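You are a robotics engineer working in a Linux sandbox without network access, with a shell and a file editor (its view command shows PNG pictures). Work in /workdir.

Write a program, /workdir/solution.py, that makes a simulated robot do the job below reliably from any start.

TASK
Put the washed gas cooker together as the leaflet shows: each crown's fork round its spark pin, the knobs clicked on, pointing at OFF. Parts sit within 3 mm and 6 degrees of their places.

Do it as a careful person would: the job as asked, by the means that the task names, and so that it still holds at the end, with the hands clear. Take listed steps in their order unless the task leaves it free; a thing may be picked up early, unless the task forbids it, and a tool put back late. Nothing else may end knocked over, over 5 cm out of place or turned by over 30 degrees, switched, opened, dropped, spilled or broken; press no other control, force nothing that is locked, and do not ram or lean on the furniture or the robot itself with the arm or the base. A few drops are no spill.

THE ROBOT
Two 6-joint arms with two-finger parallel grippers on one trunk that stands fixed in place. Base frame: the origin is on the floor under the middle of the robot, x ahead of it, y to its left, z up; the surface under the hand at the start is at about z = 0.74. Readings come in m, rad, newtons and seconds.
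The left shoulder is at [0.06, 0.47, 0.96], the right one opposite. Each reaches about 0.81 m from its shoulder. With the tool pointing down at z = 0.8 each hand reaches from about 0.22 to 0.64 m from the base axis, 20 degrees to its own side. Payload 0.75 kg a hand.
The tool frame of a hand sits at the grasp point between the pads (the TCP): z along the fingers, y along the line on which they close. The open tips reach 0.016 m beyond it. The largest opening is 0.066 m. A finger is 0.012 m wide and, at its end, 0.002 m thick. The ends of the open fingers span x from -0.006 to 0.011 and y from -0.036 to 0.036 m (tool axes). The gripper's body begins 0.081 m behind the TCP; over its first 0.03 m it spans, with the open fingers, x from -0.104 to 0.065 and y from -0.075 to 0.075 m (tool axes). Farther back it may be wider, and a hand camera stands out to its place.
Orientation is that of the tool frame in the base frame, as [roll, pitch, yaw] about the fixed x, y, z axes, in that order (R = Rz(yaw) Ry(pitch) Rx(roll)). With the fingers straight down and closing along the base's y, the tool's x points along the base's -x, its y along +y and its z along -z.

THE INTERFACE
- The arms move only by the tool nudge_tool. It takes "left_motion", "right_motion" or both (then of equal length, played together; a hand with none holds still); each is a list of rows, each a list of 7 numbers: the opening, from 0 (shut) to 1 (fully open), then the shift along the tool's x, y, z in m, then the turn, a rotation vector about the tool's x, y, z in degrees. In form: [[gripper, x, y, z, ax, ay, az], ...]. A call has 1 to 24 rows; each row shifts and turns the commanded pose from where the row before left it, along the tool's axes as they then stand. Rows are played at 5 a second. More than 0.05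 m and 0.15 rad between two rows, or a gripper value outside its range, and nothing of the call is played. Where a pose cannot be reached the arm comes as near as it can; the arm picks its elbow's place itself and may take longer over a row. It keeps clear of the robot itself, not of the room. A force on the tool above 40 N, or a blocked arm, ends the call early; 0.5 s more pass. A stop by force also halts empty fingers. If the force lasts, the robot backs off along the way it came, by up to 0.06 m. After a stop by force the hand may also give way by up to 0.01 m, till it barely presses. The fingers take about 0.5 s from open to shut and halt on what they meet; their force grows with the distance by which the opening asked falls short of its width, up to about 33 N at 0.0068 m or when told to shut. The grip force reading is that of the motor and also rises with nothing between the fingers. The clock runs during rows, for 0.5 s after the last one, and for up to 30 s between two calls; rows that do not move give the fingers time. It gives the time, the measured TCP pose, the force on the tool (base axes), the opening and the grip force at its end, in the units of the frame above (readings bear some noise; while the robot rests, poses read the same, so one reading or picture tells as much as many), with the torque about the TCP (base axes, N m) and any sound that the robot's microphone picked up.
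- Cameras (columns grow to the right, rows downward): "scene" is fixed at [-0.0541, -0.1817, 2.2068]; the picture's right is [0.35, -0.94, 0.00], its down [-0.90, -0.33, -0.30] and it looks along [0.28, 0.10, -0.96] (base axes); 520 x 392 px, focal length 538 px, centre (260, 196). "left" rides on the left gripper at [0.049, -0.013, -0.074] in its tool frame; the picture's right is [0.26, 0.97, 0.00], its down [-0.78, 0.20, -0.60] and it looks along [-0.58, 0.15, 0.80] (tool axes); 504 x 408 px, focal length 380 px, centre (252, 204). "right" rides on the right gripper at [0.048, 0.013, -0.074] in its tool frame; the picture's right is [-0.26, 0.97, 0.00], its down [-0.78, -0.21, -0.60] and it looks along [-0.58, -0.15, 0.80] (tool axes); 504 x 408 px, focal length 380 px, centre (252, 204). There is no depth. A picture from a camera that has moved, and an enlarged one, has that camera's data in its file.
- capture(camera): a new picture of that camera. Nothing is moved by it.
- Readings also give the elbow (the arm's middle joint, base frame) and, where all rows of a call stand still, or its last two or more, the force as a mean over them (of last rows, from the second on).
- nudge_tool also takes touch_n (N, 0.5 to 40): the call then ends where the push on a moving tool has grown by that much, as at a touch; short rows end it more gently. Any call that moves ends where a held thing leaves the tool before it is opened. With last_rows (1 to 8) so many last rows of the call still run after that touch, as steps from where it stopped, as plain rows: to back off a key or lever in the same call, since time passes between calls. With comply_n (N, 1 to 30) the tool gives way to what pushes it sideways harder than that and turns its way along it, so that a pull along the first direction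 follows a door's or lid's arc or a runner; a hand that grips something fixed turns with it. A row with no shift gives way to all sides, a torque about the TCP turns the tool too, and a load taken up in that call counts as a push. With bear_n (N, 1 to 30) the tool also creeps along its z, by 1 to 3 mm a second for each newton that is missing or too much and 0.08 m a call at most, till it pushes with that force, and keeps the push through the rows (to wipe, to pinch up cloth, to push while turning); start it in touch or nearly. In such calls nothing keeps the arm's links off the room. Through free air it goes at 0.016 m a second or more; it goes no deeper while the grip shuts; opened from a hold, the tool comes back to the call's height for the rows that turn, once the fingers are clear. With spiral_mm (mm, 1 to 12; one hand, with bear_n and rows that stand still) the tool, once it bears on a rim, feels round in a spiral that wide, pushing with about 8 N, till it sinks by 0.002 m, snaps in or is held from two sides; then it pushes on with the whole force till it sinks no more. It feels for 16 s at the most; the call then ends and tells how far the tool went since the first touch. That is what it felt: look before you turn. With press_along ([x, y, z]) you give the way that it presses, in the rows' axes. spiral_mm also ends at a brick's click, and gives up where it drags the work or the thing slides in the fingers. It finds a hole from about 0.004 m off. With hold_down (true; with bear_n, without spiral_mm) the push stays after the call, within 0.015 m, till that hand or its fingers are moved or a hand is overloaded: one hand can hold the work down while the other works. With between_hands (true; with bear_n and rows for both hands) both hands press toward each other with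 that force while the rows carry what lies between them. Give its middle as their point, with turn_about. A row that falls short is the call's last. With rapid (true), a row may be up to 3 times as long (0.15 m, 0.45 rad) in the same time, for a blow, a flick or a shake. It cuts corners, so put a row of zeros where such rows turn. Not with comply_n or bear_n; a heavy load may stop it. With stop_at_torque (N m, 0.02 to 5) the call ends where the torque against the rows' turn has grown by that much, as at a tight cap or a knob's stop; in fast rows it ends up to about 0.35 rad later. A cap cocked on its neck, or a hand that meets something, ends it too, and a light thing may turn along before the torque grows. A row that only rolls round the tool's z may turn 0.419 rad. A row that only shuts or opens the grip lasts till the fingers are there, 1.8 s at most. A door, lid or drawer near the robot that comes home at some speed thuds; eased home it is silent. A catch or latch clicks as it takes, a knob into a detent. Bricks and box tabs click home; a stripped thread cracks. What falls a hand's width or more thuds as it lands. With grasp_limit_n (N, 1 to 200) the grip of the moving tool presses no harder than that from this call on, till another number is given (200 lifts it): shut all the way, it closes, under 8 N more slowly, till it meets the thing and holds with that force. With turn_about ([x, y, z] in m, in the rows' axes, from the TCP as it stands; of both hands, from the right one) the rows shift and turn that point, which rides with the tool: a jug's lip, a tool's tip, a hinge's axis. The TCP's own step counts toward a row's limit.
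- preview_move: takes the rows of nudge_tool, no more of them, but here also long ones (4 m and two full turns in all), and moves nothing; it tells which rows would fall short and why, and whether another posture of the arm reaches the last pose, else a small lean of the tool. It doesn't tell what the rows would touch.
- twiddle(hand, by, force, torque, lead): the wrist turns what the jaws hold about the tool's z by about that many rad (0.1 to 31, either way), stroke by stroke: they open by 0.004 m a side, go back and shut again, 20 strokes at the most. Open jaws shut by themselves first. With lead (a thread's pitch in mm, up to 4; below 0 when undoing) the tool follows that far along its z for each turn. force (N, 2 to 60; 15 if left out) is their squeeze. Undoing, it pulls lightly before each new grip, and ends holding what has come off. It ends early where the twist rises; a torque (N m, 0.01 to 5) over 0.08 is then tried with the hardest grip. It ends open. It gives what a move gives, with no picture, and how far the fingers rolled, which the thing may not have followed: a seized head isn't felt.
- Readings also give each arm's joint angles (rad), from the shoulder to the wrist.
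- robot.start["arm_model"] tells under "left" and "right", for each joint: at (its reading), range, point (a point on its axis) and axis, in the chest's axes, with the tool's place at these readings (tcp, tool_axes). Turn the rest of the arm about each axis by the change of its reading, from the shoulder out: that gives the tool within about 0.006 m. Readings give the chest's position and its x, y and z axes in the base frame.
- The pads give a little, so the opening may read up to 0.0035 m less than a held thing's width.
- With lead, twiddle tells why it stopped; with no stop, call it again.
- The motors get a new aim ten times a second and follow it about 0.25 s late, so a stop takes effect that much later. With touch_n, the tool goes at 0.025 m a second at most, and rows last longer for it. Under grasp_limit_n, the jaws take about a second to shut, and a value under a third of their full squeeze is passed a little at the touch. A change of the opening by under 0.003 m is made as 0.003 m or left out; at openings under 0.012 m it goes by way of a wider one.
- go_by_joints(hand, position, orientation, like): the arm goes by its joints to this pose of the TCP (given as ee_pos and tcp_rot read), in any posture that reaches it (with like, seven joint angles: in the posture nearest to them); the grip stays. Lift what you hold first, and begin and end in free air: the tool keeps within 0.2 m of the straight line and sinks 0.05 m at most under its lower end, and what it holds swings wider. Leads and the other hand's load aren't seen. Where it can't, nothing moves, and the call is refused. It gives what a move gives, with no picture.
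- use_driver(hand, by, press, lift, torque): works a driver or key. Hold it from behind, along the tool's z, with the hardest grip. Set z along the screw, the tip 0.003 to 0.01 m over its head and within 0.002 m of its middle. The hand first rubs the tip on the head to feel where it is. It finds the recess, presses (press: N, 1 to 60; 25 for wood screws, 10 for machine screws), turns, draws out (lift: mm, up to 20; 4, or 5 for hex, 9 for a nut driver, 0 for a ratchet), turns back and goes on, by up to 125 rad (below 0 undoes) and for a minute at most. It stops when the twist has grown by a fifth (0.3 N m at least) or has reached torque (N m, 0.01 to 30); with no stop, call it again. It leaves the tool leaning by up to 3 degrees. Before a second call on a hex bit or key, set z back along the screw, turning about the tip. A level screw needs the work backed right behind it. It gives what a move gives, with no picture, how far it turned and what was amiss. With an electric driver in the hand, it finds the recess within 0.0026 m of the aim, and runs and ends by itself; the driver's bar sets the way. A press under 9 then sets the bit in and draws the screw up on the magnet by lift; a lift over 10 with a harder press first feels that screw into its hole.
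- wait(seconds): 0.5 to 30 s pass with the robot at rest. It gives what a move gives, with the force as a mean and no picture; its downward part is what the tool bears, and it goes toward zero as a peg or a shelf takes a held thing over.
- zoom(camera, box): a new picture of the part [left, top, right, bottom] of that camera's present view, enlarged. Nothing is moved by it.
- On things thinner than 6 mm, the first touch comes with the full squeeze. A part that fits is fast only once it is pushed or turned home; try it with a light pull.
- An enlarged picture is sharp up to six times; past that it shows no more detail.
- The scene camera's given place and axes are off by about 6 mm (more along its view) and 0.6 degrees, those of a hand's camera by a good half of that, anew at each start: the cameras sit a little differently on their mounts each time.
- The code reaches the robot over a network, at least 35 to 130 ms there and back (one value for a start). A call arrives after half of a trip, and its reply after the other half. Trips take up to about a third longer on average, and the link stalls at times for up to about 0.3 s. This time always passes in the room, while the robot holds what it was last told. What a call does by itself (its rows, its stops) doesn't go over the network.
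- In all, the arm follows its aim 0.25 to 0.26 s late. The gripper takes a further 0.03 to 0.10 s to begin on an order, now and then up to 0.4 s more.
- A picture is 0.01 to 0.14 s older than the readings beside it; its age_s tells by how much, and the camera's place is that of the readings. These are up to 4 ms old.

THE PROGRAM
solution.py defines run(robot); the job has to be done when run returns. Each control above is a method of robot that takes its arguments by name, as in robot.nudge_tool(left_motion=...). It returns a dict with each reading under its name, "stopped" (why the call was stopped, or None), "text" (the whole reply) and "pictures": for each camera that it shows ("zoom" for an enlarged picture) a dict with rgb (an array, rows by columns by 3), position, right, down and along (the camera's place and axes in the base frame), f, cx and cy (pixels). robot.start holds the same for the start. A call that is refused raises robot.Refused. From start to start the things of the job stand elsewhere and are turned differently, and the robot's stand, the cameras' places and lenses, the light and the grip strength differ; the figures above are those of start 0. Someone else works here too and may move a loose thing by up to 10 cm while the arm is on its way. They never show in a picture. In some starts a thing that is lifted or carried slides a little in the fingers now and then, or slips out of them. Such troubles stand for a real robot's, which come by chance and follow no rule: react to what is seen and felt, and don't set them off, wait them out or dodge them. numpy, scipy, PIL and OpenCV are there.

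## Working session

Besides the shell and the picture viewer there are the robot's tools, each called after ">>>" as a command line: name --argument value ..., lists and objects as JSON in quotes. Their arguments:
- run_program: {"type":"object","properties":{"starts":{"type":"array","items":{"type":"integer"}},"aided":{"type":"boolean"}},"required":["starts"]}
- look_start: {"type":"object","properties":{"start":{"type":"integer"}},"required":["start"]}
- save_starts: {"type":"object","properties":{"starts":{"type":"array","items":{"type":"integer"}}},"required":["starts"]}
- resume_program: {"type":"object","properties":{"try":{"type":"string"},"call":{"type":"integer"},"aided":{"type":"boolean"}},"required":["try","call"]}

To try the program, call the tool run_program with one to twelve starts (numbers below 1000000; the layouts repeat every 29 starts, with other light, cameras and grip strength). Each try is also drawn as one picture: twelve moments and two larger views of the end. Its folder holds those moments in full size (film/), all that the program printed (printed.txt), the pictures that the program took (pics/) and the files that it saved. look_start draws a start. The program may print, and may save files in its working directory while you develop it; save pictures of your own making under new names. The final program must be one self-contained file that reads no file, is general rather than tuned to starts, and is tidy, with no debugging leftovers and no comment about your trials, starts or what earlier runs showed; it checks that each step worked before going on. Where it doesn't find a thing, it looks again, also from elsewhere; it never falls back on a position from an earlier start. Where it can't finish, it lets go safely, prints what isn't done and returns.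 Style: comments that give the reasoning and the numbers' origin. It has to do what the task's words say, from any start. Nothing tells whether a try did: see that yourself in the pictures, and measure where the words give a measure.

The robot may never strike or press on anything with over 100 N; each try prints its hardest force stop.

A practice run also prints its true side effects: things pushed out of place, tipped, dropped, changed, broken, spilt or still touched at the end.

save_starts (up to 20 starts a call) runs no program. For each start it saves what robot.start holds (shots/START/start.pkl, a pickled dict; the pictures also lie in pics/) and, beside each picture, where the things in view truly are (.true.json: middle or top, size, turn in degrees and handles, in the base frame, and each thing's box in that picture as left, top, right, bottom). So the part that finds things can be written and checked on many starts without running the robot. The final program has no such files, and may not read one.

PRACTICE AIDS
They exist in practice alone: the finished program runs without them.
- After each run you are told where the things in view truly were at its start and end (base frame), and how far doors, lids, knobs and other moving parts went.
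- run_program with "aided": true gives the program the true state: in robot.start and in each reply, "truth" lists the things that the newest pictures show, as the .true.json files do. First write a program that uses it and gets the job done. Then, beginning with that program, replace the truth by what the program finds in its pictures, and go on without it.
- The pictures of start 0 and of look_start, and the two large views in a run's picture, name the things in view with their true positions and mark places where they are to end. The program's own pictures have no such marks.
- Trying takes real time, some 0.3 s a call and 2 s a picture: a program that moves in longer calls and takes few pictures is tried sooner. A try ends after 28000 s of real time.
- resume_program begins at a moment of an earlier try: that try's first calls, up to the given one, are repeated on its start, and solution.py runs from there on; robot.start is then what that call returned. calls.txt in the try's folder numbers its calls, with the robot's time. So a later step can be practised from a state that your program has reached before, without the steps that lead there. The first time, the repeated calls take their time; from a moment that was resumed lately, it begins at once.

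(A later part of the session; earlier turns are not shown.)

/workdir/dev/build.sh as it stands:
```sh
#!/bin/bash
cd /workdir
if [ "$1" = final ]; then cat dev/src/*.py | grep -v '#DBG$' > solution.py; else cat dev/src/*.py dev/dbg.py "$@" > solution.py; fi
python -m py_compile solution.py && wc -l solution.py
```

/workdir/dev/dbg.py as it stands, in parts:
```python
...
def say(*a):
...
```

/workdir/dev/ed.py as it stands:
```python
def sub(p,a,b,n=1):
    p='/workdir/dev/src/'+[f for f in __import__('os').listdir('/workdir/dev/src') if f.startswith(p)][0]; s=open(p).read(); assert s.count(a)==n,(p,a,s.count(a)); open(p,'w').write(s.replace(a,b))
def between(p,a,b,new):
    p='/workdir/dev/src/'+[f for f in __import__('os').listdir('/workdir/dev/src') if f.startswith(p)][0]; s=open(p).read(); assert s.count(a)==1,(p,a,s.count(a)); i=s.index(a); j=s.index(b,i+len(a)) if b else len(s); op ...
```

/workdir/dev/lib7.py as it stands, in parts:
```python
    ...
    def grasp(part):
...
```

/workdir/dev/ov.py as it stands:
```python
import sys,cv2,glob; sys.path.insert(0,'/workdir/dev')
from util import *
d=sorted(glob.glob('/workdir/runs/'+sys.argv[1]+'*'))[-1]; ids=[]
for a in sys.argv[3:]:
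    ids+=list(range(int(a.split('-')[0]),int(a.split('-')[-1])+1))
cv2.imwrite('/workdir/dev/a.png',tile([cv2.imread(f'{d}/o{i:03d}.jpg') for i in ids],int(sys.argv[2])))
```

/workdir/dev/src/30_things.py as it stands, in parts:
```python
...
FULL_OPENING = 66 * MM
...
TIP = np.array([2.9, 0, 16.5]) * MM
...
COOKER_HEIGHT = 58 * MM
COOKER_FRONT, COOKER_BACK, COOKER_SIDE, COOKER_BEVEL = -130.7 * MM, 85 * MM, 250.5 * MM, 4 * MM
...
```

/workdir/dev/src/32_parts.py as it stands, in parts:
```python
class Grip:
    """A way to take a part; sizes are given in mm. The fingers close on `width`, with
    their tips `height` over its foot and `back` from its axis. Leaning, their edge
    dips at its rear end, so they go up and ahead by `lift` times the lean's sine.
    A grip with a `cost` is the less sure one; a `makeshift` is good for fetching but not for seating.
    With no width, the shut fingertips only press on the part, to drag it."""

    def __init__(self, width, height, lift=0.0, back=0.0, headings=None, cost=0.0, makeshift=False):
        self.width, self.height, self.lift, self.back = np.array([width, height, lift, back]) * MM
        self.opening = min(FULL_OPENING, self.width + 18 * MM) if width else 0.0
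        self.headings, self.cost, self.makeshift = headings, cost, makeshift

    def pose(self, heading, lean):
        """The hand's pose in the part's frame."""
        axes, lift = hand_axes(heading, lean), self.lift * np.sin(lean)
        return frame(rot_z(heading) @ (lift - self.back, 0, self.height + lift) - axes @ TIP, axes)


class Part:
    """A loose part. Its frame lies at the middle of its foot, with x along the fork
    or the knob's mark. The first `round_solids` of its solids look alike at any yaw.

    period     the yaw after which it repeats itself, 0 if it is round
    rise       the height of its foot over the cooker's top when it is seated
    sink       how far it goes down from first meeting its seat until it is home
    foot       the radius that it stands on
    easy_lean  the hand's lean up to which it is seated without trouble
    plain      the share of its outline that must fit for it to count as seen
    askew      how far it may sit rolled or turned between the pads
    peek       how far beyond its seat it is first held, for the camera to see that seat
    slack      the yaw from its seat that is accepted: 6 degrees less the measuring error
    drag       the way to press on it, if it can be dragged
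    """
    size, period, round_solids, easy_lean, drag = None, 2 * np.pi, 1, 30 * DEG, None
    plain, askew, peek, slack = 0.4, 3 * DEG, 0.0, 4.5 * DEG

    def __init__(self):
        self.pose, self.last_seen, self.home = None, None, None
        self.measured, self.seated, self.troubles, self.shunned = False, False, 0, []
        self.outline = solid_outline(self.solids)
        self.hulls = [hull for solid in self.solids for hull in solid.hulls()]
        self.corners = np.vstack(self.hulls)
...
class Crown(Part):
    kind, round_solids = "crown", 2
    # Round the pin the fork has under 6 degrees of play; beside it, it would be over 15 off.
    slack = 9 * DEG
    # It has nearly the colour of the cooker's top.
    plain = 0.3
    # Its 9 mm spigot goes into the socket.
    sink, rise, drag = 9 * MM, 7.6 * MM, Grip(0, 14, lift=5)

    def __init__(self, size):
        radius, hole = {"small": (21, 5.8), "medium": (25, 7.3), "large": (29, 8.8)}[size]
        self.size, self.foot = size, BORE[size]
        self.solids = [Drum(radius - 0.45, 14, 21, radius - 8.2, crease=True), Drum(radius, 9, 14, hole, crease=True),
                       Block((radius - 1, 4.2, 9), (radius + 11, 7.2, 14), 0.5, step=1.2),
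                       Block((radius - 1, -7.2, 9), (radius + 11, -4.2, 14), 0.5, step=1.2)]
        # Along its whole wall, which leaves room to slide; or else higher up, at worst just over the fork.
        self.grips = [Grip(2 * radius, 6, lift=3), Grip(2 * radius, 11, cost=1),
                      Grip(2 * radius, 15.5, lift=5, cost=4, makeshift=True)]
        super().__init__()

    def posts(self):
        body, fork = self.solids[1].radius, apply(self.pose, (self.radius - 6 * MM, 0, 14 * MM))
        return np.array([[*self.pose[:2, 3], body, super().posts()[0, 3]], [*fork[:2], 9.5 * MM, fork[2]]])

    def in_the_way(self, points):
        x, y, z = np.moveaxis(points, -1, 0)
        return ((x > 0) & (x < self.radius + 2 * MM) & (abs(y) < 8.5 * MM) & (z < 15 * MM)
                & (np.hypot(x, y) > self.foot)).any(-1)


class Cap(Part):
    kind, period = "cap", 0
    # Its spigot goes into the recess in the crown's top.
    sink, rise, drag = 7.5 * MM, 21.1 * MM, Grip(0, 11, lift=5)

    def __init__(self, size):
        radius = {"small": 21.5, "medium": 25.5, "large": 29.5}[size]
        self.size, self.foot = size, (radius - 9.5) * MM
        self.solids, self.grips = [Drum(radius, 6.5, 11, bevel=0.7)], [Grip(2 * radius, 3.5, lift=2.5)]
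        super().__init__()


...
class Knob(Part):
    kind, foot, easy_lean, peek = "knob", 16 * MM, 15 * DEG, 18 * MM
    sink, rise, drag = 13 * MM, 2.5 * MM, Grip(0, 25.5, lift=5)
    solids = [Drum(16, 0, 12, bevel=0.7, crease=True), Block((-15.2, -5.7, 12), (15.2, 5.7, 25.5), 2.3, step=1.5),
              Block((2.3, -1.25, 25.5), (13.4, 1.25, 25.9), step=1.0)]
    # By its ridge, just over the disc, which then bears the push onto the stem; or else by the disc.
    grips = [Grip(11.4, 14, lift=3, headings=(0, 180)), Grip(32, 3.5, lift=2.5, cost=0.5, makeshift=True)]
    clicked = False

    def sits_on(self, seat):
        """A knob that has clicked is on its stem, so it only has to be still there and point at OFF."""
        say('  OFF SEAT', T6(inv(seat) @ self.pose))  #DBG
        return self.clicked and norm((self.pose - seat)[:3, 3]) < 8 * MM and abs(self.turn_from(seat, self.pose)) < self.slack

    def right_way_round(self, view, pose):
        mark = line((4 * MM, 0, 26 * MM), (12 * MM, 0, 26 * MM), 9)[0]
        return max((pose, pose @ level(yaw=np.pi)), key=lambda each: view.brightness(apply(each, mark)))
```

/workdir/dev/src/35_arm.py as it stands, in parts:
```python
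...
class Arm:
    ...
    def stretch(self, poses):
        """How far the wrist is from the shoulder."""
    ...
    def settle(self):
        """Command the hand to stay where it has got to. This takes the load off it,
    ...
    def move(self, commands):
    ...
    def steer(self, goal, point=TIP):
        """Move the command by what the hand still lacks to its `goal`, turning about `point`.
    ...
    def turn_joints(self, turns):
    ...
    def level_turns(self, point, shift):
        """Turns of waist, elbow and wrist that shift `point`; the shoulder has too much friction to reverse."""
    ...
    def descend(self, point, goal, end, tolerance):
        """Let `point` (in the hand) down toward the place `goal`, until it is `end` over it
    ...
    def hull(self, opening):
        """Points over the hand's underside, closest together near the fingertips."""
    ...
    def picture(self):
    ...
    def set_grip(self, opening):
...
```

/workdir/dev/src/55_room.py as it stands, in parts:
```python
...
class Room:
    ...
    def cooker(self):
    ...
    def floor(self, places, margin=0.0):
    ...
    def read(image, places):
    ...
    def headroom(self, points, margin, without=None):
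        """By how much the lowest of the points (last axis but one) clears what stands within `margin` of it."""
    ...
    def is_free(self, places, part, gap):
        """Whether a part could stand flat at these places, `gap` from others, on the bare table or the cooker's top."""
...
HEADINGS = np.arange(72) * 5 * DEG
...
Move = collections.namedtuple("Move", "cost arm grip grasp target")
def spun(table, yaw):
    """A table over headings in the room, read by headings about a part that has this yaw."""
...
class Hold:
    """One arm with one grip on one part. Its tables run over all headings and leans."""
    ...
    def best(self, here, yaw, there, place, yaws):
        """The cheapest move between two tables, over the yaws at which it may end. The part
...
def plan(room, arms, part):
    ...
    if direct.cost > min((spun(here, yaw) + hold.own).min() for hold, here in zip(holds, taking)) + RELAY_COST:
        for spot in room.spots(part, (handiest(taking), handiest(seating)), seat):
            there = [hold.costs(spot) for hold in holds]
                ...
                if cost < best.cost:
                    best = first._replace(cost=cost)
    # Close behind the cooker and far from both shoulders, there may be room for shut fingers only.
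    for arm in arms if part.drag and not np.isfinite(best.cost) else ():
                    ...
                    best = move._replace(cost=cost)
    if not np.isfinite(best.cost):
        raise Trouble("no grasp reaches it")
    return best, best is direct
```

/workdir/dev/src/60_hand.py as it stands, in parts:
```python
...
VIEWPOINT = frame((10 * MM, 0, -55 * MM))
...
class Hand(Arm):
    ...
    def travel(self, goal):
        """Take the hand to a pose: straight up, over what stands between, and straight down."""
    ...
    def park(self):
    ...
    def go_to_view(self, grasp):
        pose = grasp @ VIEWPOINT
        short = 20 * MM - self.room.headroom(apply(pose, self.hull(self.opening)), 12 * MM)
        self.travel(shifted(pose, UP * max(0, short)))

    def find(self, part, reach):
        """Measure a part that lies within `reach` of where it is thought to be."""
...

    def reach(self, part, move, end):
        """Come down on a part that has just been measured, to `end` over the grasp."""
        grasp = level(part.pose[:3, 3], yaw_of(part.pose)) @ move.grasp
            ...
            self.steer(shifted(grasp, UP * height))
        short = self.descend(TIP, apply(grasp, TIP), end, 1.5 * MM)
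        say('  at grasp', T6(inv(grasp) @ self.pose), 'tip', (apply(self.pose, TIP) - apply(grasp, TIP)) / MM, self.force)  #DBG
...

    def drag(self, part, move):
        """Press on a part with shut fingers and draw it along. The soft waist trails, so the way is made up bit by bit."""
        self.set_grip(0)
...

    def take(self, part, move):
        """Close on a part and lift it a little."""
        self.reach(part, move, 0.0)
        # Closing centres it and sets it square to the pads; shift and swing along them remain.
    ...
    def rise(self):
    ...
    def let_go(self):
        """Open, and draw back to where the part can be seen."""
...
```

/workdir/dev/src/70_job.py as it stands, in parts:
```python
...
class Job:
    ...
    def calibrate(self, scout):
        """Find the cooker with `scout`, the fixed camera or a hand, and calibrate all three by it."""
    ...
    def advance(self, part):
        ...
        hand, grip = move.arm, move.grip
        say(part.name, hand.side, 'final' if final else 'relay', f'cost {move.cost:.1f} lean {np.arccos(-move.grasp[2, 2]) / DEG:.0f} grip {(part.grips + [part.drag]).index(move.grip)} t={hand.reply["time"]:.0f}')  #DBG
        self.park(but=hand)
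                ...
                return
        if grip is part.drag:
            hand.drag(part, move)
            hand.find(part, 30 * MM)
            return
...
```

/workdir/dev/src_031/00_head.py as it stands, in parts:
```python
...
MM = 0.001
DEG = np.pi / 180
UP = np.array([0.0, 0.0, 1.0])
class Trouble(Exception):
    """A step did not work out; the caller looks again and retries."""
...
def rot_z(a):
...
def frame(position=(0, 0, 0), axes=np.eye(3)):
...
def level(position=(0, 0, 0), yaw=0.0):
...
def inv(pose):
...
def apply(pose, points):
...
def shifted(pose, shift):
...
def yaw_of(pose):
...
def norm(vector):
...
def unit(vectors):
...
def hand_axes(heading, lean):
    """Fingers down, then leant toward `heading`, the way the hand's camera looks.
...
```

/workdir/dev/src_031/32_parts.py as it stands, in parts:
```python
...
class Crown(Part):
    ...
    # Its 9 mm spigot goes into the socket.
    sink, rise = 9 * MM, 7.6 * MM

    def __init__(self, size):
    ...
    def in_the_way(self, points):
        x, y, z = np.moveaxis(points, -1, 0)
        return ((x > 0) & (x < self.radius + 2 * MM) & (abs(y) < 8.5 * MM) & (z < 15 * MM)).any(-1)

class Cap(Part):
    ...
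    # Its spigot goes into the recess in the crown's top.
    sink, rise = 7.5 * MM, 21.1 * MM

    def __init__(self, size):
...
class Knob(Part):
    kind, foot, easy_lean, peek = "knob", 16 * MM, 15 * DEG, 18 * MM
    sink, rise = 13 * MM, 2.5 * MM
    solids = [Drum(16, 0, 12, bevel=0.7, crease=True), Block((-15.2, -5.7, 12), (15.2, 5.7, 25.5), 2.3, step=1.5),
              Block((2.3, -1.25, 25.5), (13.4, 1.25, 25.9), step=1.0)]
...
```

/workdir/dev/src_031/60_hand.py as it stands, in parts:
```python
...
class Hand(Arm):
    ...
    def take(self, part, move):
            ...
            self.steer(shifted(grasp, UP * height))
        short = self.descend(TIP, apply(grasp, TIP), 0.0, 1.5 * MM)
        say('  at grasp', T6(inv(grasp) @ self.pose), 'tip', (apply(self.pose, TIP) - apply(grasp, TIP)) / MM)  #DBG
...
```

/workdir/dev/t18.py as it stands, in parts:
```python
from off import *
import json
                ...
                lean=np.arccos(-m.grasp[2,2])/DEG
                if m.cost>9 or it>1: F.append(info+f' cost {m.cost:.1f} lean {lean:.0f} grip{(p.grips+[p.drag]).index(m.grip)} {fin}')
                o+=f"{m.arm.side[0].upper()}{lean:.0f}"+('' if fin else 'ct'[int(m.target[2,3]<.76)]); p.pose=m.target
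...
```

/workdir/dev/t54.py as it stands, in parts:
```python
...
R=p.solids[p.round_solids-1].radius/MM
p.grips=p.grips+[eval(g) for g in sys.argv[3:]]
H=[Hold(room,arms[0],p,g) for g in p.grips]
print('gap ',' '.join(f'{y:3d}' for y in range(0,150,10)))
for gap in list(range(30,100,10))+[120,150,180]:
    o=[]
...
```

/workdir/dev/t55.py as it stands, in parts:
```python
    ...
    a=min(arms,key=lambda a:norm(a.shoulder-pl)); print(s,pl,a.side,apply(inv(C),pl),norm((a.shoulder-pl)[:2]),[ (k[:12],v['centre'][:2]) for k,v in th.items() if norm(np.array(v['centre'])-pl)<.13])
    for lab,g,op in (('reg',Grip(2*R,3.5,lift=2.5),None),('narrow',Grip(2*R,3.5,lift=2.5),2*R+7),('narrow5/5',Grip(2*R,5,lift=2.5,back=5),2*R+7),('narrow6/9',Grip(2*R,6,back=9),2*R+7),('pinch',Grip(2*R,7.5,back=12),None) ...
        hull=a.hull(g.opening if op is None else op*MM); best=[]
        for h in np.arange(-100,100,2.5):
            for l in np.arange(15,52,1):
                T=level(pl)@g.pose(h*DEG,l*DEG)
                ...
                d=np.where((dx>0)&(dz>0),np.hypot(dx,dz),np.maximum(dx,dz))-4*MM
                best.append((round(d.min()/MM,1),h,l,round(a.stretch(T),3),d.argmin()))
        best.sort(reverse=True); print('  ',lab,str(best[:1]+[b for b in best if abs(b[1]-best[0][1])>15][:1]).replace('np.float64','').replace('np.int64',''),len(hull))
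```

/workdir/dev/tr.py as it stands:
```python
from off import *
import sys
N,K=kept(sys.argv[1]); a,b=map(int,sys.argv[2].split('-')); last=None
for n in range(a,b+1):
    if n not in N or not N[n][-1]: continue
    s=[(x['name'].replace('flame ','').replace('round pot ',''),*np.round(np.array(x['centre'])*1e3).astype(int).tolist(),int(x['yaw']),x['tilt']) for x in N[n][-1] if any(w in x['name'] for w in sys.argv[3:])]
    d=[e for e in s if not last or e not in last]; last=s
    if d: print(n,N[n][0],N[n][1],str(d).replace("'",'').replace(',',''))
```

```bash
cd /workdir/runs; for s in 13 28; do grep -B3 -A12 "^    drag" 034_start$s/log.txt | grep -v "    de \|blob" | cut -c1-150 | head -48; echo ----; done; grep -B14 "STOP.*force" 034_start17/log.txt 034_start28/log.txt -h | grep -v "    de " | cut -c1-150
```

```text
  at grasp [-0.2  0.5 -0.3  0.4  0.4 -0.6] tip [0.2 0.2 0.2] [-11.    7.5  13.3]
    drag [0. 0. 0.] [30. 52.  0.] [-11.    7.5  13.3]
    drag [ 1.8  5.6 -0.1] [30. 52.  0.] [-17.7   4.8  11.7]
    drag [ 9.4 19.9 -0.3] [30. 52.  0.] [ 2.4 -5.8  9.5]
    drag [21.  37.2 -0.3] [30. 52.  0.] [10.8 -9.9  7.8]
    drag [28.5 52.2 -0.4] [30. 52.  0.] [-2.9 -5.7  9.7]
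    drag [28.5 52.2 -0.4] [30. 52.  0.] [-2.9 -5.7  9.7]
    drag [28.5 52.2 -0.4] [30. 52.  0.] [-2.9 -5.7  9.7]
    drag [28.5 52.2 -0.4] [30. 52.  0.] [-2.9 -5.7  9.7]
  opened [-0.5 -2.3  2.1]
  [51/c243] find small cap share 0.92 hits 74 [32.1  6.3 -3.6 -0.5 -0.3  0. ]
small cap left relay cost 7.9 lean 43 grip 0 t=365
  [52/c245] find small cap share 0.96 hits 69 [ 1.   0.3  1.   0.3 -0.5 -0. ]
----
  at grasp [-3.5  1.3 -0.1 -0.  -0.1 -0.7] tip [ 2.1 -1.6  2.7] [-2.2  1.5 11.8]
    drag [0. 0. 0.] [30. 52.  0.] [-2.2  1.5 11.8]
    drag [ 9.9 18.6 -1. ] [30. 52.  0.] [-0.6  1.6  7.6]
    drag [ 12.8  33.6 -11.1] [30. 52.  0.] [-4.7  0.6  7.3]
    drag [ 14.9  36.5 -10.8] [30. 52.  0.] [-21.3   5.   12. ]
    drag [ 27.5  49.9 -10.6] [30. 52.  0.] [-3.7 -5.8  8.9]
    drag [ 27.5  49.9 -10.6] [30. 52.  0.] [-3.7 -5.8  8.9]
    drag [ 27.5  49.9 -10.6] [30. 52.  0.] [-3.7 -5.8  8.9]
    drag [ 27.5  49.9 -10.6] [30. 52.  0.] [-3.7 -5.8  8.9]
   STOP 279 stopped in row 1 (left hand): the force on the tool passed its limit at 40 N (the readings are from after the stop); the commanded pose is
  opened [-3.6 -4.9  1.7]
  [61/c283] find medium cap share 0.09 hits 4 [-4.  -1.1  0.8  0.1  0.1  0. ]
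TROUBLE medium cap it is not where it was
  opened [-0.   0.5 -0.7]
  [62/c291] seen medium cap share 0.99 hits 79 [-1.3  0.7  0.2 -0.  -0.  -0. ]
medium cap right relay cost 14.3 lean 48 grip 1 t=396
  [63/c295] find medium cap share 0.99 hits 34 [-3.9  0.1 -2.4  0.  -0.2  0. ]
  anew left False cost 14.0 lean 48 140.0
medium cap left relay cost 14.0 lean 48 grip 1 t=438
  [64/c301] find medium cap share 0.99 hits 26 [ 2.3 -3.2  0.5 -0.   0.3 -0. ]
--
  at grasp [-3.5  0.6 -1.2  0.2 -0.3 -0.8] tip [ 1.  -1.2  3.4] [11.5 -8.1 11.2]
    drag [0. 0. 0.] [27.7 55.2  0. ] [11.5 -8.1 11.2]
    drag [ 8.7 17.8 -0.3] [27.7 55.2  0. ] [-1.7  1.   9.8]
    drag [ 10.4  35.7 -10.6] [27.7 55.2  0. ] [-14.3   5.9   8.8]
    drag [ 11.7  38.  -10.6] [27.7 55.2  0. ] [-13.2   0.9  11. ]
    drag [ 20.1  48.  -10.5] [27.7 55.2  0. ] [-4.  -5.2  9.6]
    drag [ 25.9  53.5 -10.3] [27.7 55.2  0. ] [-1.4 -8.  10.4]
    drag [ 25.9  53.5 -10.3] [27.7 55.2  0. ] [-1.4 -8.  10.4]
    drag [ 25.9  53.5 -10.3] [27.7 55.2  0. ] [-1.4 -8.  10.4]
  opened [-3.5 -5.5  2.7]
  [65/c334] find medium cap share 0.11 hits 4 [-17.7   9.6  -0.4   0.   -0.1   0. ]
TROUBLE medium cap it is not where it was
  opened [-0.   0.2 -0.5]
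  [66/c343] seen medium cap share 0.95 hits 54 [ 1.9 -2.3 -2.3 -0.6 -0.9  0. ]
medium cap right relay cost 14.2 lean 48 grip 1 t=456
  [67/c348] find medium cap share 0.99 hits 36 [-1.5  3.3 -0.2  0.7  0.9 -0. ]
  anew left False cost 16.7 lean 48 145.0
medium cap left relay cost 16.7 lean 48 grip 1 t=518
  [68/c354] find medium cap share 0.99 hits 28 [ 2.1 -4.1  0.7 -0.1  0.2 -0. ]
--
  at grasp [-3.4 -0.2 -1.9  0.3  0.3 -0.9] tip [-0.1 -0.9  3.7] [ 5.1 -4.1 13.4]
    drag [0. 0. 0.] [27.9 56.1  0. ] [ 5.1 -4.1 13.4]
    drag [ 9.  19.1 -0.4] [27.9 56.1  0. ] [-12.6   9.7  13.6]
    drag [ 11.9  35.4 -10.6] [27.9 56.1  0. ] [-6.9  0.5 10.4]
    drag [ 12.7  40.1 -10.6] [27.9 56.1  0. ] [-17.1   2.3  12.1]
    drag [ 18.7  47.1 -10.5] [27.9 56.1  0. ] [-16.   -1.2  13.3]
    drag [ 28.6  57.6 -10.6] [27.9 56.1  0. ] [-15.2  -0.6  12.9]
----
  [143/c654] cooker  share 0.82 hits 25 [-0.5  0.9 -0.1  0.2  0.1 -0. ]
  hover [ 2.  -2.4 22.1  0.7  1.   0. ]
  mouth [ 1.3 -1.7 14.3  1.9  1.7  0.3]
    stir [ 3.6 -0.  13.3  2.3  1.7  0.3] [-1.7  4.8 21.5]
    stir [ 3.6 -0.2 13.3  2.4  1.7  0.4] [-2.6  7.  22.4]
    stir [ 3.7 -0.4 13.2  2.4  1.6  0.4] [-1.5  6.9 25.4]
    stir [ 3.6 -0.3 13.2  2.2  1.8  0.4] [-1.9  5.5 21.4]
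  [144/c664] held knob share 0.71 hits 86 [ 0.   0.2  0.   0.5 -0.2 -0. ]
   STOP 665 stopped in row 11 (left hand): the force on the tool passed its limit at 45 N (the readings are from after the stop); the commanded pose i
--
  at grasp [-3.5  1.3 -0.1 -0.  -0.1 -0.7] tip [ 2.1 -1.6  2.7] [-2.2  1.5 11.8]
    drag [0. 0. 0.] [30. 52.  0.] [-2.2  1.5 11.8]
    drag [ 9.9 18.6 -1. ] [30. 52.  0.] [-0.6  1.6  7.6]
    drag [ 12.8  33.6 -11.1] [30. 52.  0.] [-4.7  0.6  7.3]
    drag [ 14.9  36.5 -10.8] [30. 52.  0.] [-21.3   5.   12. ]
    drag [ 27.5  49.9 -10.6] [30. 52.  0.] [-3.7 -5.8  8.9]
    drag [ 27.5  49.9 -10.6] [30. 52.  0.] [-3.7 -5.8  8.9]
    drag [ 27.5  49.9 -10.6] [30. 52.  0.] [-3.7 -5.8  8.9]
    drag [ 27.5  49.9 -10.6] [30. 52.  0.] [-3.7 -5.8  8.9]
   STOP 279 stopped in row 1 (left hand): the force on the tool passed its limit at 40 N (the readings are from after the stop); the commanded pose is
```

```bash
cd /workdir/dev; python tr.py 034_start13 48-53 'small flame cap'; python tr.py 034_start28 58-76 'medium flame cap' 'small flame cap'; grep "medium cap.*cost\|anew" ../runs/034_start28/log.txt | sed -n '5,22p'; grep -A60 '\[68/c354' ../runs/034_start28/log.txt | grep -v "blob" | cut -c1-110 | head -12;  python ov.py 034_start28 3 60 61 64
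```

```text
48 check large crown [(small cap 611 43 746 -101 0)]
51 find small cap [(small cap 668 106 746 -99 0)]
53 held small cap [(small cap 670 103 782 -98 0)]
58 check small cap [(small cap 431 -1 826 -10 0) (medium cap 585 2 746 -90 0)]
61 find medium cap [(medium cap 581 -4 746 -79 0)]
65 find medium cap [(medium cap 577 -3 746 -79 0)]
medium cap left relay cost 11.0 lean 48 grip 1 t=347
  anew left False cost 10.9 lean 48 0.09
medium cap right relay cost 14.3 lean 48 grip 1 t=396
  anew left False cost 14.0 lean 48 140.0
medium cap left relay cost 14.0 lean 48 grip 1 t=438
medium cap right relay cost 14.2 lean 48 grip 1 t=456
  anew left False cost 16.7 lean 48 145.0
medium cap left relay cost 16.7 lean 48 grip 1 t=518
  anew right False cost 3.8 lean 20 4.27
medium cap right relay cost 15.6 lean 48 grip 1 t=622
  anew right False cost 16.0 lean 48 0.27
medium cap right relay cost 13.8 lean 45 grip 1 t=700
medium cap right final cost 6.2 lean 35 grip 0 t=727
  anew left True cost 0.1 lean 5 90.25
  anew left True cost 0.4 lean 10 0.45
  anew right True cost 0.2 lean 0 0.57
  anew left True cost 0.1 lean 5 0.39
  anew right True cost 0.7 lean 0 176.24
  [68/c354] find medium cap share 0.99 hits 28 [ 2.1 -4.1  0.7 -0.1  0.2 -0. ]
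    de [ 0.5 -0.5 18.4] f6 e
    de [ 1.4 -1.2 15. ] f7 e
    de [ 2.  -1.9 10.4] f6 
    de [ 2.2 -2.2  7.1] f6 
    de [ 2.3 -2.5  6.9] f6 
    de [ 1.1 -2.3  4. ] f3 
    de [ 1.  -2.   3.8] f9 
    de [ 1.2 -2.5  3.8] f8 e
    de [ 1.1 -2.9  3.8] f9 we
    de [ 0.9 -3.2  3.8] f10 we
    de [ 0.2 -1.9  3.7] f12 
```

View /workdir/dev/a.png

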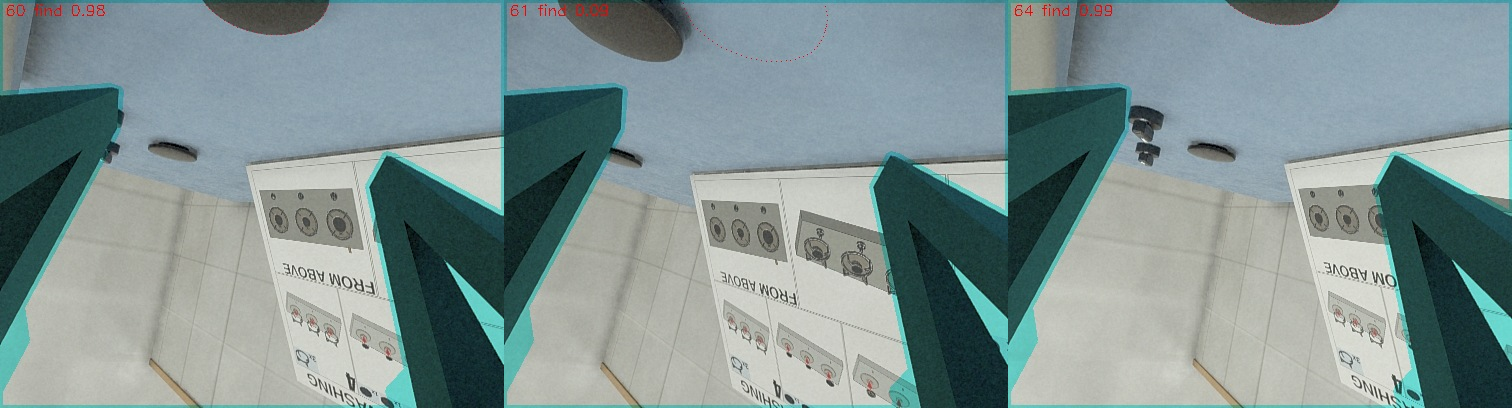

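```bash
cd /workdir/dev; cat > e15.py <<'EOF'
def _exp(robot):
    J=Job(robot); J.calibrate(J.scene); room=J.room
    h=J.hands[0]; J.park(but=h); h.grip=50/66; h.opening=50*MM
    for head,lean in ((-75,45),(-65,45),(-65,40),(-55,35),(-85,45),(-75,50)):
        axes=hand_axes(yaw_of(room.cooker)+head*DEG,lean*DEG); tip=apply(room.cooker,(COOKER_BACK+90*MM,50*MM,-COOKER_HEIGHT+7*MM))
        g=frame(tip-axes@TIP,axes)
        h.travel(shifted(g,UP*70*MM))
        for z in (35,20): h.steer(shifted(g,UP*z*MM))
        r=h.descend(TIP,tip,0,2*MM); G=[]
        for k in range(12):
            h.turn_joints(h.level_turns(TIP,-4*MM*room.cooker[:3,0]))
            P=apply(inv(room.cooker)@h.pose,TIP+(0,-h.width/2,0)); G.append(round((P[0]-COOKER_BACK)/MM,1))
            if norm(h.force)>22: break
        H=apply(inv(room.cooker)@h.pose,h.hull(h.width)); d=np.maximum(H[:,0]-COOKER_BACK,H[:,2]); T=inv(room.cooker)@h.pose
        print(f'{head} {lean} real {np.arctan2(T[1,2],T[0,2])/DEG:.0f} {np.arccos(-T[2,2])/DEG:.0f} z {(P[2]+COOKER_HEIGHT)/MM:.1f} model {d.min()/MM:.1f} {h.hull(h.width)[d.argmin()]/MM} stretch {h.stretch(h.pose):.3f}',[float(x) for x in G])
        h.settle(); h.turn_joints(h.level_turns(TIP,15*MM*room.cooker[:3,0])); h.rise()
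    J.park()
_run=_exp
EOF
./build.sh dev/e15.py
```

```text
1900 solution.py
```

>>> run_program --starts '[13]' --aided true

```text
start 13: the program ran to its end; ended at 257 s after 194 calls; force stops 0; side effects: none; picture: runs/035_start13/film.png
truly, at the start (base frame, m): table-top gas cooker middle [0.447, 0.064, 0.781], turned -91.0 degrees; large flame crown middle [0.656, -0.063, 0.75], turned 11.0 degrees; large flame cap middle [0.747, -0.281, 0.746], turned 126.0 degrees; round pot support middle [0.439, 0.464, 0.763], turned 92.0 degrees; small flame crown middle [0.621, 0.353, 0.75], turned -57.0 degrees; small flame cap middle [0.611, 0.043, 0.746], turned -101.0 degrees; round pot support middle [0.623, 0.497, 0.763], turned 153.0 degrees; medium flame crown middle [0.688, 0.126, 0.75], turned -29.0 degrees; medium flame cap middle [0.629, -0.275, 0.746], turned 55.0 degrees; round pot support middle [0.401, -0.298, 0.763], turned -7.0 degrees; gas knob middle [0.512, -0.265, 0.753], turned 162.0 degrees; gas knob middle [0.516, -0.341, 0.753], turned -102.0 degrees; gas knob middle [0.627, -0.189, 0.753], turned 47.0 degrees
truly, at the end (base frame, m): table-top gas cooker middle [0.441, 0.066, 0.781], turned -89.0 degrees; large flame crown middle [0.656, -0.063, 0.75], turned 11.0 degrees; large flame cap middle [0.747, -0.281, 0.746], turned 126.0 degrees; round pot support middle [0.439, 0.464, 0.763], turned 92.0 degrees; small flame crown middle [0.621, 0.353, 0.75], turned -57.0 degrees; small flame cap middle [0.611, 0.043, 0.746], turned -101.0 degrees; round pot support middle [0.623, 0.497, 0.763], turned 153.0 degrees; medium flame crown middle [0.703, 0.124, 0.75], turned -42.0 degrees; medium flame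 cap middle [0.629, -0.275, 0.746], turned 55.0 degrees; round pot support middle [0.401, -0.298, 0.763], turned -7.0 degrees; gas knob middle [0.512, -0.265, 0.753], turned 162.0 degrees; gas knob middle [0.516, -0.341, 0.753], turned -102.0 degrees; gas knob middle [0.627, -0.189, 0.753], turned 47.0 degrees
-75 45 real -77 45 z 5.3 model 4.9 [ 22. -75. -81.] stretch 0.581 [60.2]
-65 45 real -84 44 z 13.1 model -7.4 [ 30.  -49.3 -44. ] stretch 0.566 [64.5, 61.5, 58.3, 54.5, 50.3, 47.2, 43.2, 40.3, 38.9, 35.7, 32.8, 29.6]
-65 40 real -80 37 z 10.2 model -1.5 [ 30.  -50.4 -44. ] stretch 0.575 [63.4, 60.5, 57.8, 54.1, 50.4, 46.4, 41.5, 39.1, 37.5]
-55 35 real -77 27 z 11.4 model -6.0 [ 26.  -49.5 -36. ] stretch 0.578 [66.9, 62.8, 59.5, 55.3, 49.5, 48.7, 44.6, 41.8, 37.4, 33.8, 33.0, 29.9]
-85 45 real -97 47 z 72.5 model 23.6 [ 11.6 -35.3  -2.5] stretch 0.598 [77.2, 72.7, 69.8, 64.8, 59.3, 55.3, 53.2, 47.6, 45.0, 40.4, 36.4, 32.2]
-75 50 real -90 51 z 12.2 model -1.9 [ 30.  -50.4 -44. ] stretch 0.576 [63.6, 60.6, 57.8, 53.9, 51.4, 48.4, 43.2, 41.2, 37.0, 34.3, 29.9, 27.7]
```

```bash
cd /workdir/dev; python - <<'EOF'
s=open('t55.py').read()
a=s.index("    for lab,g,op in"); b=s.index("        hull=a.hull")
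s=s[:a]+"    for lab,g,op in [(b,Grip(2*R,3.5,lift=2.5,back=b),2*R+7) for b in (4,0,-4,-8,-12,-16)]:\n"+s[b:]
s=s.replace("np.arange(-100,100,2.5)","np.arange(-85,-40,1.25)").replace("np.arange(15,52,1)","np.arange(36,56,1)").replace("+[b for b in best if abs(b[1]-best[0][1])>15][:1]","").replace("d.argmin()))","(hull[d.argmin()]/MM).round().tolist()))")
open('t56.py','w').write(s)
EOF
cd ..; python dev/t56.py
```

```text
13 [0.611 0.043 0.74 ] left [ 0.1518 -0.0181 -0.058 ] 0.6970077546197029 [('large flame ', [0.656, -0.063]), ('small flame ', [0.611, 0.043]), ('medium flame', [0.688, 0.126])]
   4 [((-0.6), (-73.75), (45), (0.583), [24.0, -50.0, -53.0])] 138
   0 [((-0.5), (-72.5), (46), (0.582), [24.0, -50.0, -53.0])] 138
   -4 [((-0.3), (-71.25), (47), (0.581), [24.0, -50.0, -53.0])] 138
   -8 [((-0.2), (-68.75), (46), (0.582), [24.0, -50.0, -53.0])] 138
   -12 [((0.4), (-66.25), (45), (0.583), [24.0, -50.0, -53.0])] 138
   -16 [((1.2), (-63.75), (45), (0.583), [24.0, -50.0, -53.0])] 138
28 [0.585 0.002 0.74 ] left [ 0.1535 -0.0009 -0.058 ] 0.7034540638876144 [('large flame ', [0.682, -0.08]), ('small flame ', [0.591, -0.085]), ('medium flame', [0.65, 0.093]), ('medium flame', [0.585, 0.002])]
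   4 [((-0.2), (-75.0), (47), (0.581), [24.0, -54.0, -53.0])] 138
   0 [((-1.1), (-72.5), (46), (0.582), [24.0, -54.0, -53.0])] 138
   -4 [((-1.0), (-71.25), (47), (0.581), [24.0, -54.0, -53.0])] 138
   -8 [((-1.1), (-68.75), (46), (0.582), [24.0, -54.0, -53.0])] 138
   -12 [((-1.2), (-66.25), (47), (0.581), [24.0, -54.0, -53.0])] 138
   -16 [((-0.5), (-63.75), (47), (0.581), [24.0, -54.0, -53.0])] 138
```

```bash
cd /workdir/dev; python - <<'EOF'
from ed import *
between('32','''    With no width, the shut fingertips only press''','''class Part:''','''    With no width, the shut fingers come down `aside` of the part, to shove it."""

    def __init__(self, width, height, lift=0.0, back=0.0, aside=0.0, headings=None, cost=0.0, makeshift=False):
        self.width, self.height, self.lift, self.back, self.aside = np.array([width, height, lift, back, aside]) * MM
        self.opening = min(FULL_OPENING, self.width + 18 * MM) if width else 0.0
        self.headings, self.cost, self.makeshift = headings, cost, makeshift

    def pose(self, heading, lean):
        """The hand's pose in the part's frame."""
        axes, lift = hand_axes(heading, lean), self.lift * np.sin(lean)
        return frame(rot_z(heading) @ (lift - self.back, self.aside, self.height + lift) - axes @ TIP, axes)


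def shoves(radius, height):
    """Ways to shove a round part, from its side or from more behind; the shut tips reach 4 mm from their middle."""
    return [Grip(0, height, lift=2.5, back=(radius + 8) * np.cos(angle), aside=(radius + 8) * np.sin(angle))
            for angle in np.array([-85, -65, -45, 45, 65, 85]) * DEG]


''')
sub('32','''    drag       the way to press on it, if it can be dragged
    """
    size, period, round_solids, easy_lean, drag = None, 2 * np.pi, 1, 30 * DEG, None''','''    """
    size, period, round_solids, easy_lean, shoves = None, 2 * np.pi, 1, 30 * DEG, ()''')
sub('32','''    sink, rise, drag = 9 * MM, 7.6 * MM, Grip(0, 14, lift=5)
''','''    sink, rise = 9 * MM, 7.6 * MM
''')
sub('32','''    sink, rise, drag = 7.5 * MM, 21.1 * MM, Grip(0, 11, lift=5)
''','''    sink, rise = 7.5 * MM, 21.1 * MM
''')
sub('32','''    sink, rise, drag = 13 * MM, 2.5 * MM, Grip(0, 25.5, lift=5)
''','''    sink, rise = 13 * MM, 2.5 * MM
''')
sub('32','''(z < 15 * MM)
                & (np.hypot(x, y) > self.foot)).any(-1)''','''(z < 15 * MM)).any(-1)''')
sub('32','''lift=5, cost=4, makeshift=True)]
''','''lift=5, cost=4, makeshift=True)]
        self.shoves = shoves(radius, 10)
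''')
sub('32','''[Grip(2 * radius, 3.5, lift=2.5)]
''','''[Grip(2 * radius, 3.5, lift=2.5)]
        self.shoves = shoves(radius, 4.5)
''')
sub('32','''    clicked = False
''','''    shoves, clicked = shoves(16, 5), False
''')
between('55','''    # Close behind the cooker and far from both shoulders''',None,'''    if not np.isfinite(best.cost):
        best = plan_shove(room, holds, part, place)
    return best, best is direct


def plan_shove(room, holds, part, place):
    """Close behind the cooker and far from both shoulders, there may be room for shut fingers
    only. They shove the part to where one of the holds can take it."""
    yaw, moves = yaw_of(part.pose), []
    for arm, grip in itertools.product(dict.fromkeys(hold.arm for hold in holds), part.shoves):
        pusher = Hold(room, arm, part, grip)
        costs = spun(pusher.costs(place), yaw) + pusher.own
        for h, length in itertools.product(np.argsort(costs.min(1))[:2], (25 * MM, 40 * MM)):
            way = place + np.outer((0.5, 1), rot_z(yaw + HEADINGS[h]) @ unit(np.array([grip.back, -grip.aside, 0])) * length)
            if np.isfinite(costs[h].min()) and room.is_free(way, part, 2 * MM).all() and np.all(room.floor(way) == room.floor(place)):
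                after = min((spun(hold.costs(way[1]), yaw) + hold.own).min() for hold in holds)
                moves.append(Move(costs[h].min() + after, arm, grip, pusher.grasps[h, costs[h].argmin()], level(way[1], yaw)))
    say('   shoves', [(m.arm.side[0], part.shoves.index(m.grip), round(m.cost, 1), (m.target[:2, 3] / MM).round().tolist()) for m in moves])  #DBG
    if not any(np.isfinite(move.cost) for move in moves):
        raise Trouble("no grasp reaches it")
    return min(moves, key=lambda move: move.cost)


''')
sub('60','''    def reach(self, part, move, end):
        """Come down on a part that has just been measured, to `end` over the grasp."""''','''    def reach(self, part, move):
        """Come down to a part that has just been measured."""''')
sub('60','apply(grasp, TIP), end, 1.5 * MM)','apply(grasp, TIP), 0.0, 1.5 * MM)')
sub('60','self.reach(part, move, 0.0)','self.reach(part, move)')
between('60','''    def drag(self, part, move):''','''    def take(''','''    def shove(self, part, move):
        """Shove a part along with shut fingers. The soft waist trails, so the way is made up bit by bit."""
        self.set_grip(0)
        self.reach(part, move)
        end = apply(move.target @ move.grasp, TIP)
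        for step in range(6):
            lack = end - apply(self.pose, TIP)
            say('    shove', lack / MM, self.force)  #DBG
            if norm(lack) > 3 * MM:
                self.turn_joints(self.level_turns(TIP, unit(lack) * min(norm(lack), 12 * MM)))
        part.pose = move.target
        self.rise()
        self.let_go()

''')
between('60','''        pose = grasp @ VIEWPOINT
''','''    def find(self''','''        """Drawing back along the fingers, as far as the room demands, keeps the part in the picture."""
        for back in np.arange(0, 121, 5) * MM:
            pose = grasp @ VIEWPOINT @ frame((0, 0, -back))
            if self.room.headroom(apply(pose, self.hull(self.opening)), 12 * MM) > 20 * MM:
                break
        self.travel(pose)

''')
sub('70','''        if grip is part.drag:
            hand.drag(part, move)
            hand.find(part, 30 * MM)''','''        if grip in part.shoves:
            hand.shove(part, move)
            hand.find(part, 20 * MM)''')
sub('70','(part.grips + [part.drag])','[*part.grips, *part.shoves]')
EOF
sed -i 's/(p.grips+\[p.drag\])/[*p.grips,*p.shoves]/' t18.py; sed 's/^exec.*/exec("".join(l for f in sorted(glob.glob("\/workdir\/dev\/src\/*.py")) for l in open(f) if not l.rstrip().endswith("#DBG") or "shoves" in l)); say=print/' off.py > off2.py; sed 's/from off import/from off2 import/; s/for kind in(.crown.,.cap.,.pot support.,.knob.)/for kind in ("crown","cap")/' t18.py > t18b.py; cd ..; (time python dev/t18b.py 0 13 14 v) 2>&1 | sed 's/np.float64//g' & (cd /workdir; python dev/t18b.py 0 28 29 v | sed 's/np.float64//g' > /tmp/o28); wait; cat /tmp/o28
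```

```text
   shoves [('l', 1, (inf), [634.0, 34.0]), ('l', 1, (inf), [648.0, 29.0]), ('l', 2, (inf), [630.0, 27.0]), ('l', 2, (inf), [641.0, 17.0]), ('l', 3, (inf), [602.0, 20.0]), ('l', 3, (inf), [597.0, 6.0]), ('l', 3, (inf), [600.0, 21.0]), ('l', 3, (inf), [593.0, 7.0]), ('l', 4, (inf), [596.0, 23.0]), ('l', 4, (inf), [587.0, 11.0]), ('l', 4, (inf), [595.0, 24.0]), ('l', 4, (inf), [585.0, 13.0]), ('l', 5, (inf), [592.0, 27.0]), ('l', 5, (inf), [580.0, 18.0]), ('l', 5, (inf), [590.0, 29.0]), ('l', 5, (inf), [578.0, 21.0])]
13 n12: wnR43cL0 wnL43cR0 wnL5 apR43cL5 apR10 ap 15s
13 large crown it0 at [ 0.66 -0.07] d=0.719 off=67 back=[ 0.2  -0.13] cost 9.5 lean 43 grip0 False
13 medium crown it0 at [0.69 0.12] d=0.716 off=-90 back=[0.22 0.06] cost 12.0 lean 43 grip2 False
FAIL 13 small cap it0 at [0.61 0.04] d=0.697 off=27 back=[ 0.15 -0.02][0]

real	0m15.178s
user	0m14.388s
sys	0m0.605s
   shoves [('l', 0, (21.2), [610.0, 2.0]), ('l', 0, (inf), [625.0, 2.0]), ('l', 1, (18.0), [608.0, -7.0]), ('l', 1, (23.4), [623.0, -12.0]), ('l', 2, (12.5), [604.0, -14.0]), ('l', 2, (9.5), [616.0, -24.0]), ('l', 2, (19.6), [605.0, -12.0]), ('l', 2, (17.4), [618.0, -21.0]), ('l', 3, (inf), [576.0, -21.0]), ('l', 3, (inf), [571.0, -36.0]), ('l', 3, (inf), [579.0, -22.0]), ('l', 3, (inf), [575.0, -37.0]), ('l', 4, (inf), [571.0, -18.0]), ('l', 4, (inf), [562.0, -31.0]), ('l', 4, (inf), [573.0, -20.0]), ('l', 4, (inf), [565.0, -33.0]), ('l', 5, (inf), [566.0, -14.0]), ('l', 5, (inf), [554.0, -24.0]), ('l', 5, (inf), [567.0, -16.0]), ('l', 5, (inf), [557.0, -26.0]), ('r', 0, (inf), [566.0, 18.0]), ('r', 0, (inf), [554.0, 28.0]), ('r', 0, (inf), [567.0, 20.0]), ('r', 0, (inf), [557.0, 30.0]), ('r', 1, (inf), [571.0, 22.0]), ('r', 1, (inf), [562.0, 35.0]), ('r', 1, (inf), [573.0, 24.0]), ('r',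 1, (inf), [565.0, 37.0]), ('r', 2, (inf), [576.0, 25.0]), ('r', 2, (inf), [571.0, 40.0]), ('r', 2, (inf), [574.0, 25.0]), ('r', 2, (inf), [568.0, 38.0]), ('r', 3, (13.7), [604.0, 18.0]), ('r', 3, (11.3), [616.0, 28.0])]
28 n12: wnR48cL0 wnL35cR0 wnL25 apR20cL0 apR20 apL43tR40cR0 18s
28 large crown it0 at [ 0.68 -0.09] d=0.730 off=38 back=[ 0.25 -0.09] cost 11.5 lean 48 grip0 False
28 medium cap it0 at [0.58 0.  ] d=0.703 off=42 back=[ 0.15 -0.  ] cost 9.5 lean 43 grip3 False
28 medium cap it1 at [ 0.62 -0.02] d=0.713 off=-39 back=[ 0.18 -0.03] cost 9.1 lean 40 grip0 False
28 medium cap it2 at [ 0.35 -0.12] d=0.460 off=5 back=[-0.08 -0.11] cost 0.0 lean 0 grip0 True
```

```bash
cd /workdir/dev; python - <<'EOF'
s=open('t54.py').read()
s=s.replace("p.grips=p.grips+[eval(g) for g in sys.argv[3:]]","p.grips=p.grips+[eval(g) for g in sys.argv[3:]]; p.grips[1].opening=p.grips[1].width+8*MM").replace("range(30,100,10))+[120,150,180]","range(30,140,10))")
open('t54.py','w').write(s)
s=open('t56.py').read()
s=s.replace("[(b,Grip(2*R,3.5,lift=2.5,back=b),2*R+7) for b in (4,0,-4,-8,-12,-16)]","[((k,r),g,0) for r in (0,-2) for k,g in enumerate(shoves(R+r,4.5)[:3])]").replace("np.arange(-85,-40,1.25)","np.arange(-100,-40,5)").replace("np.arange(36,56,1)","np.arange(15,51,2.5)")
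open('t57.py','w').write(s)
EOF
cd ..; python dev/t54.py 'small cap' 0.447 'Grip(2*R,3.5,lift=2.5)' & python dev/t57.py > /tmp/o57; wait; cut -c1-120 /tmp/o57
```

```text
gap    0  10  20  30  40  50  60  70  80  90 100 110 120 130 140
  30   -   -   -   -   -   -   -   -   -   -   -   -   -   -   -
  40   -   -   -   -   -   -   -   -   -   -   -   -   -   0   0
  50   -   -   -   -   -   -   -   -   -   -   0   0   0   0   0
  60   -   -   -   -   -   -   -   -   -   1   0   0   0   0   0
  70   -   -   -   -   -   -   1   1   1   0   0   0   0   0   0
  80   -   -   -   1   1   0   0   0   0   0   0   0   0   0   0
  90   -   -   -   0   0   0   0   0   0   0   0   0   0   0   0
 100   -   -   -   -   0   0   0   0   0   0   0   0   0   0   0
 110   -   -   -   -   -   0   0   0   0   0   0   0   0   0   0
 120   -   -   -   -   -   0   0   0   0   0   0   0   0   0   0
 130   -   -   -   -   -   -   -   0   0   0   0   0   0   0   0
13 [0.611 0.043 0.74 ] left [ 0.1518 -0.0181 -0.058 ] 0.6970077546197029 [('large flame ', [0.656, -0.063]), ('small fla
   (0, 0) [((0.7), (-85), (45.0), (0.583), [60.0, -26.0, -78.0])] 138
   (1, 0) [((2.6), (-85), (40.0), (0.586), [60.0, -26.0, -78.0])] 138
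   (2, 0) [((7.6), (-85), (40.0), (0.586), [60.0, -26.0, -78.0])] 138
   (0, -2) [((0.1), (-85), (47.5), (0.582), [22.0, -75.0, -81.0])] 138
   (1, -2) [((4.4), (-85), (42.5), (0.585), [60.0, -26.0, -78.0])] 138
   (2, -2) [((7.2), (-85), (42.5), (0.585), [22.0, -75.0, -81.0])] 138
28 [0.585 0.002 0.74 ] left [ 0.1535 -0.0009 -0.058 ] 0.7034540638876144 [('large flame ', [0.682, -0.08]), ('small flam
   (0, 0) [((2.2), (-85), (40.0), (0.586), [60.0, -26.0, -78.0])] 138
   (1, 0) [((4.5), (-85), (37.5), (0.586), [60.0, -26.0, -78.0])] 138
   (2, 0) [((10.6), (-85), (35.0), (0.589), [60.0, -26.0, -78.0])] 138
   (0, -2) [((4.1), (-85), (42.5), (0.584), [60.0, -26.0, -78.0])] 138
   (1, -2) [((6.4), (-85), (37.5), (0.587), [60.0, -26.0, -78.0])] 138
   (2, -2) [((12.0), (-85), (37.5), (0.587), [60.0, -26.0, -78.0])] 138
```

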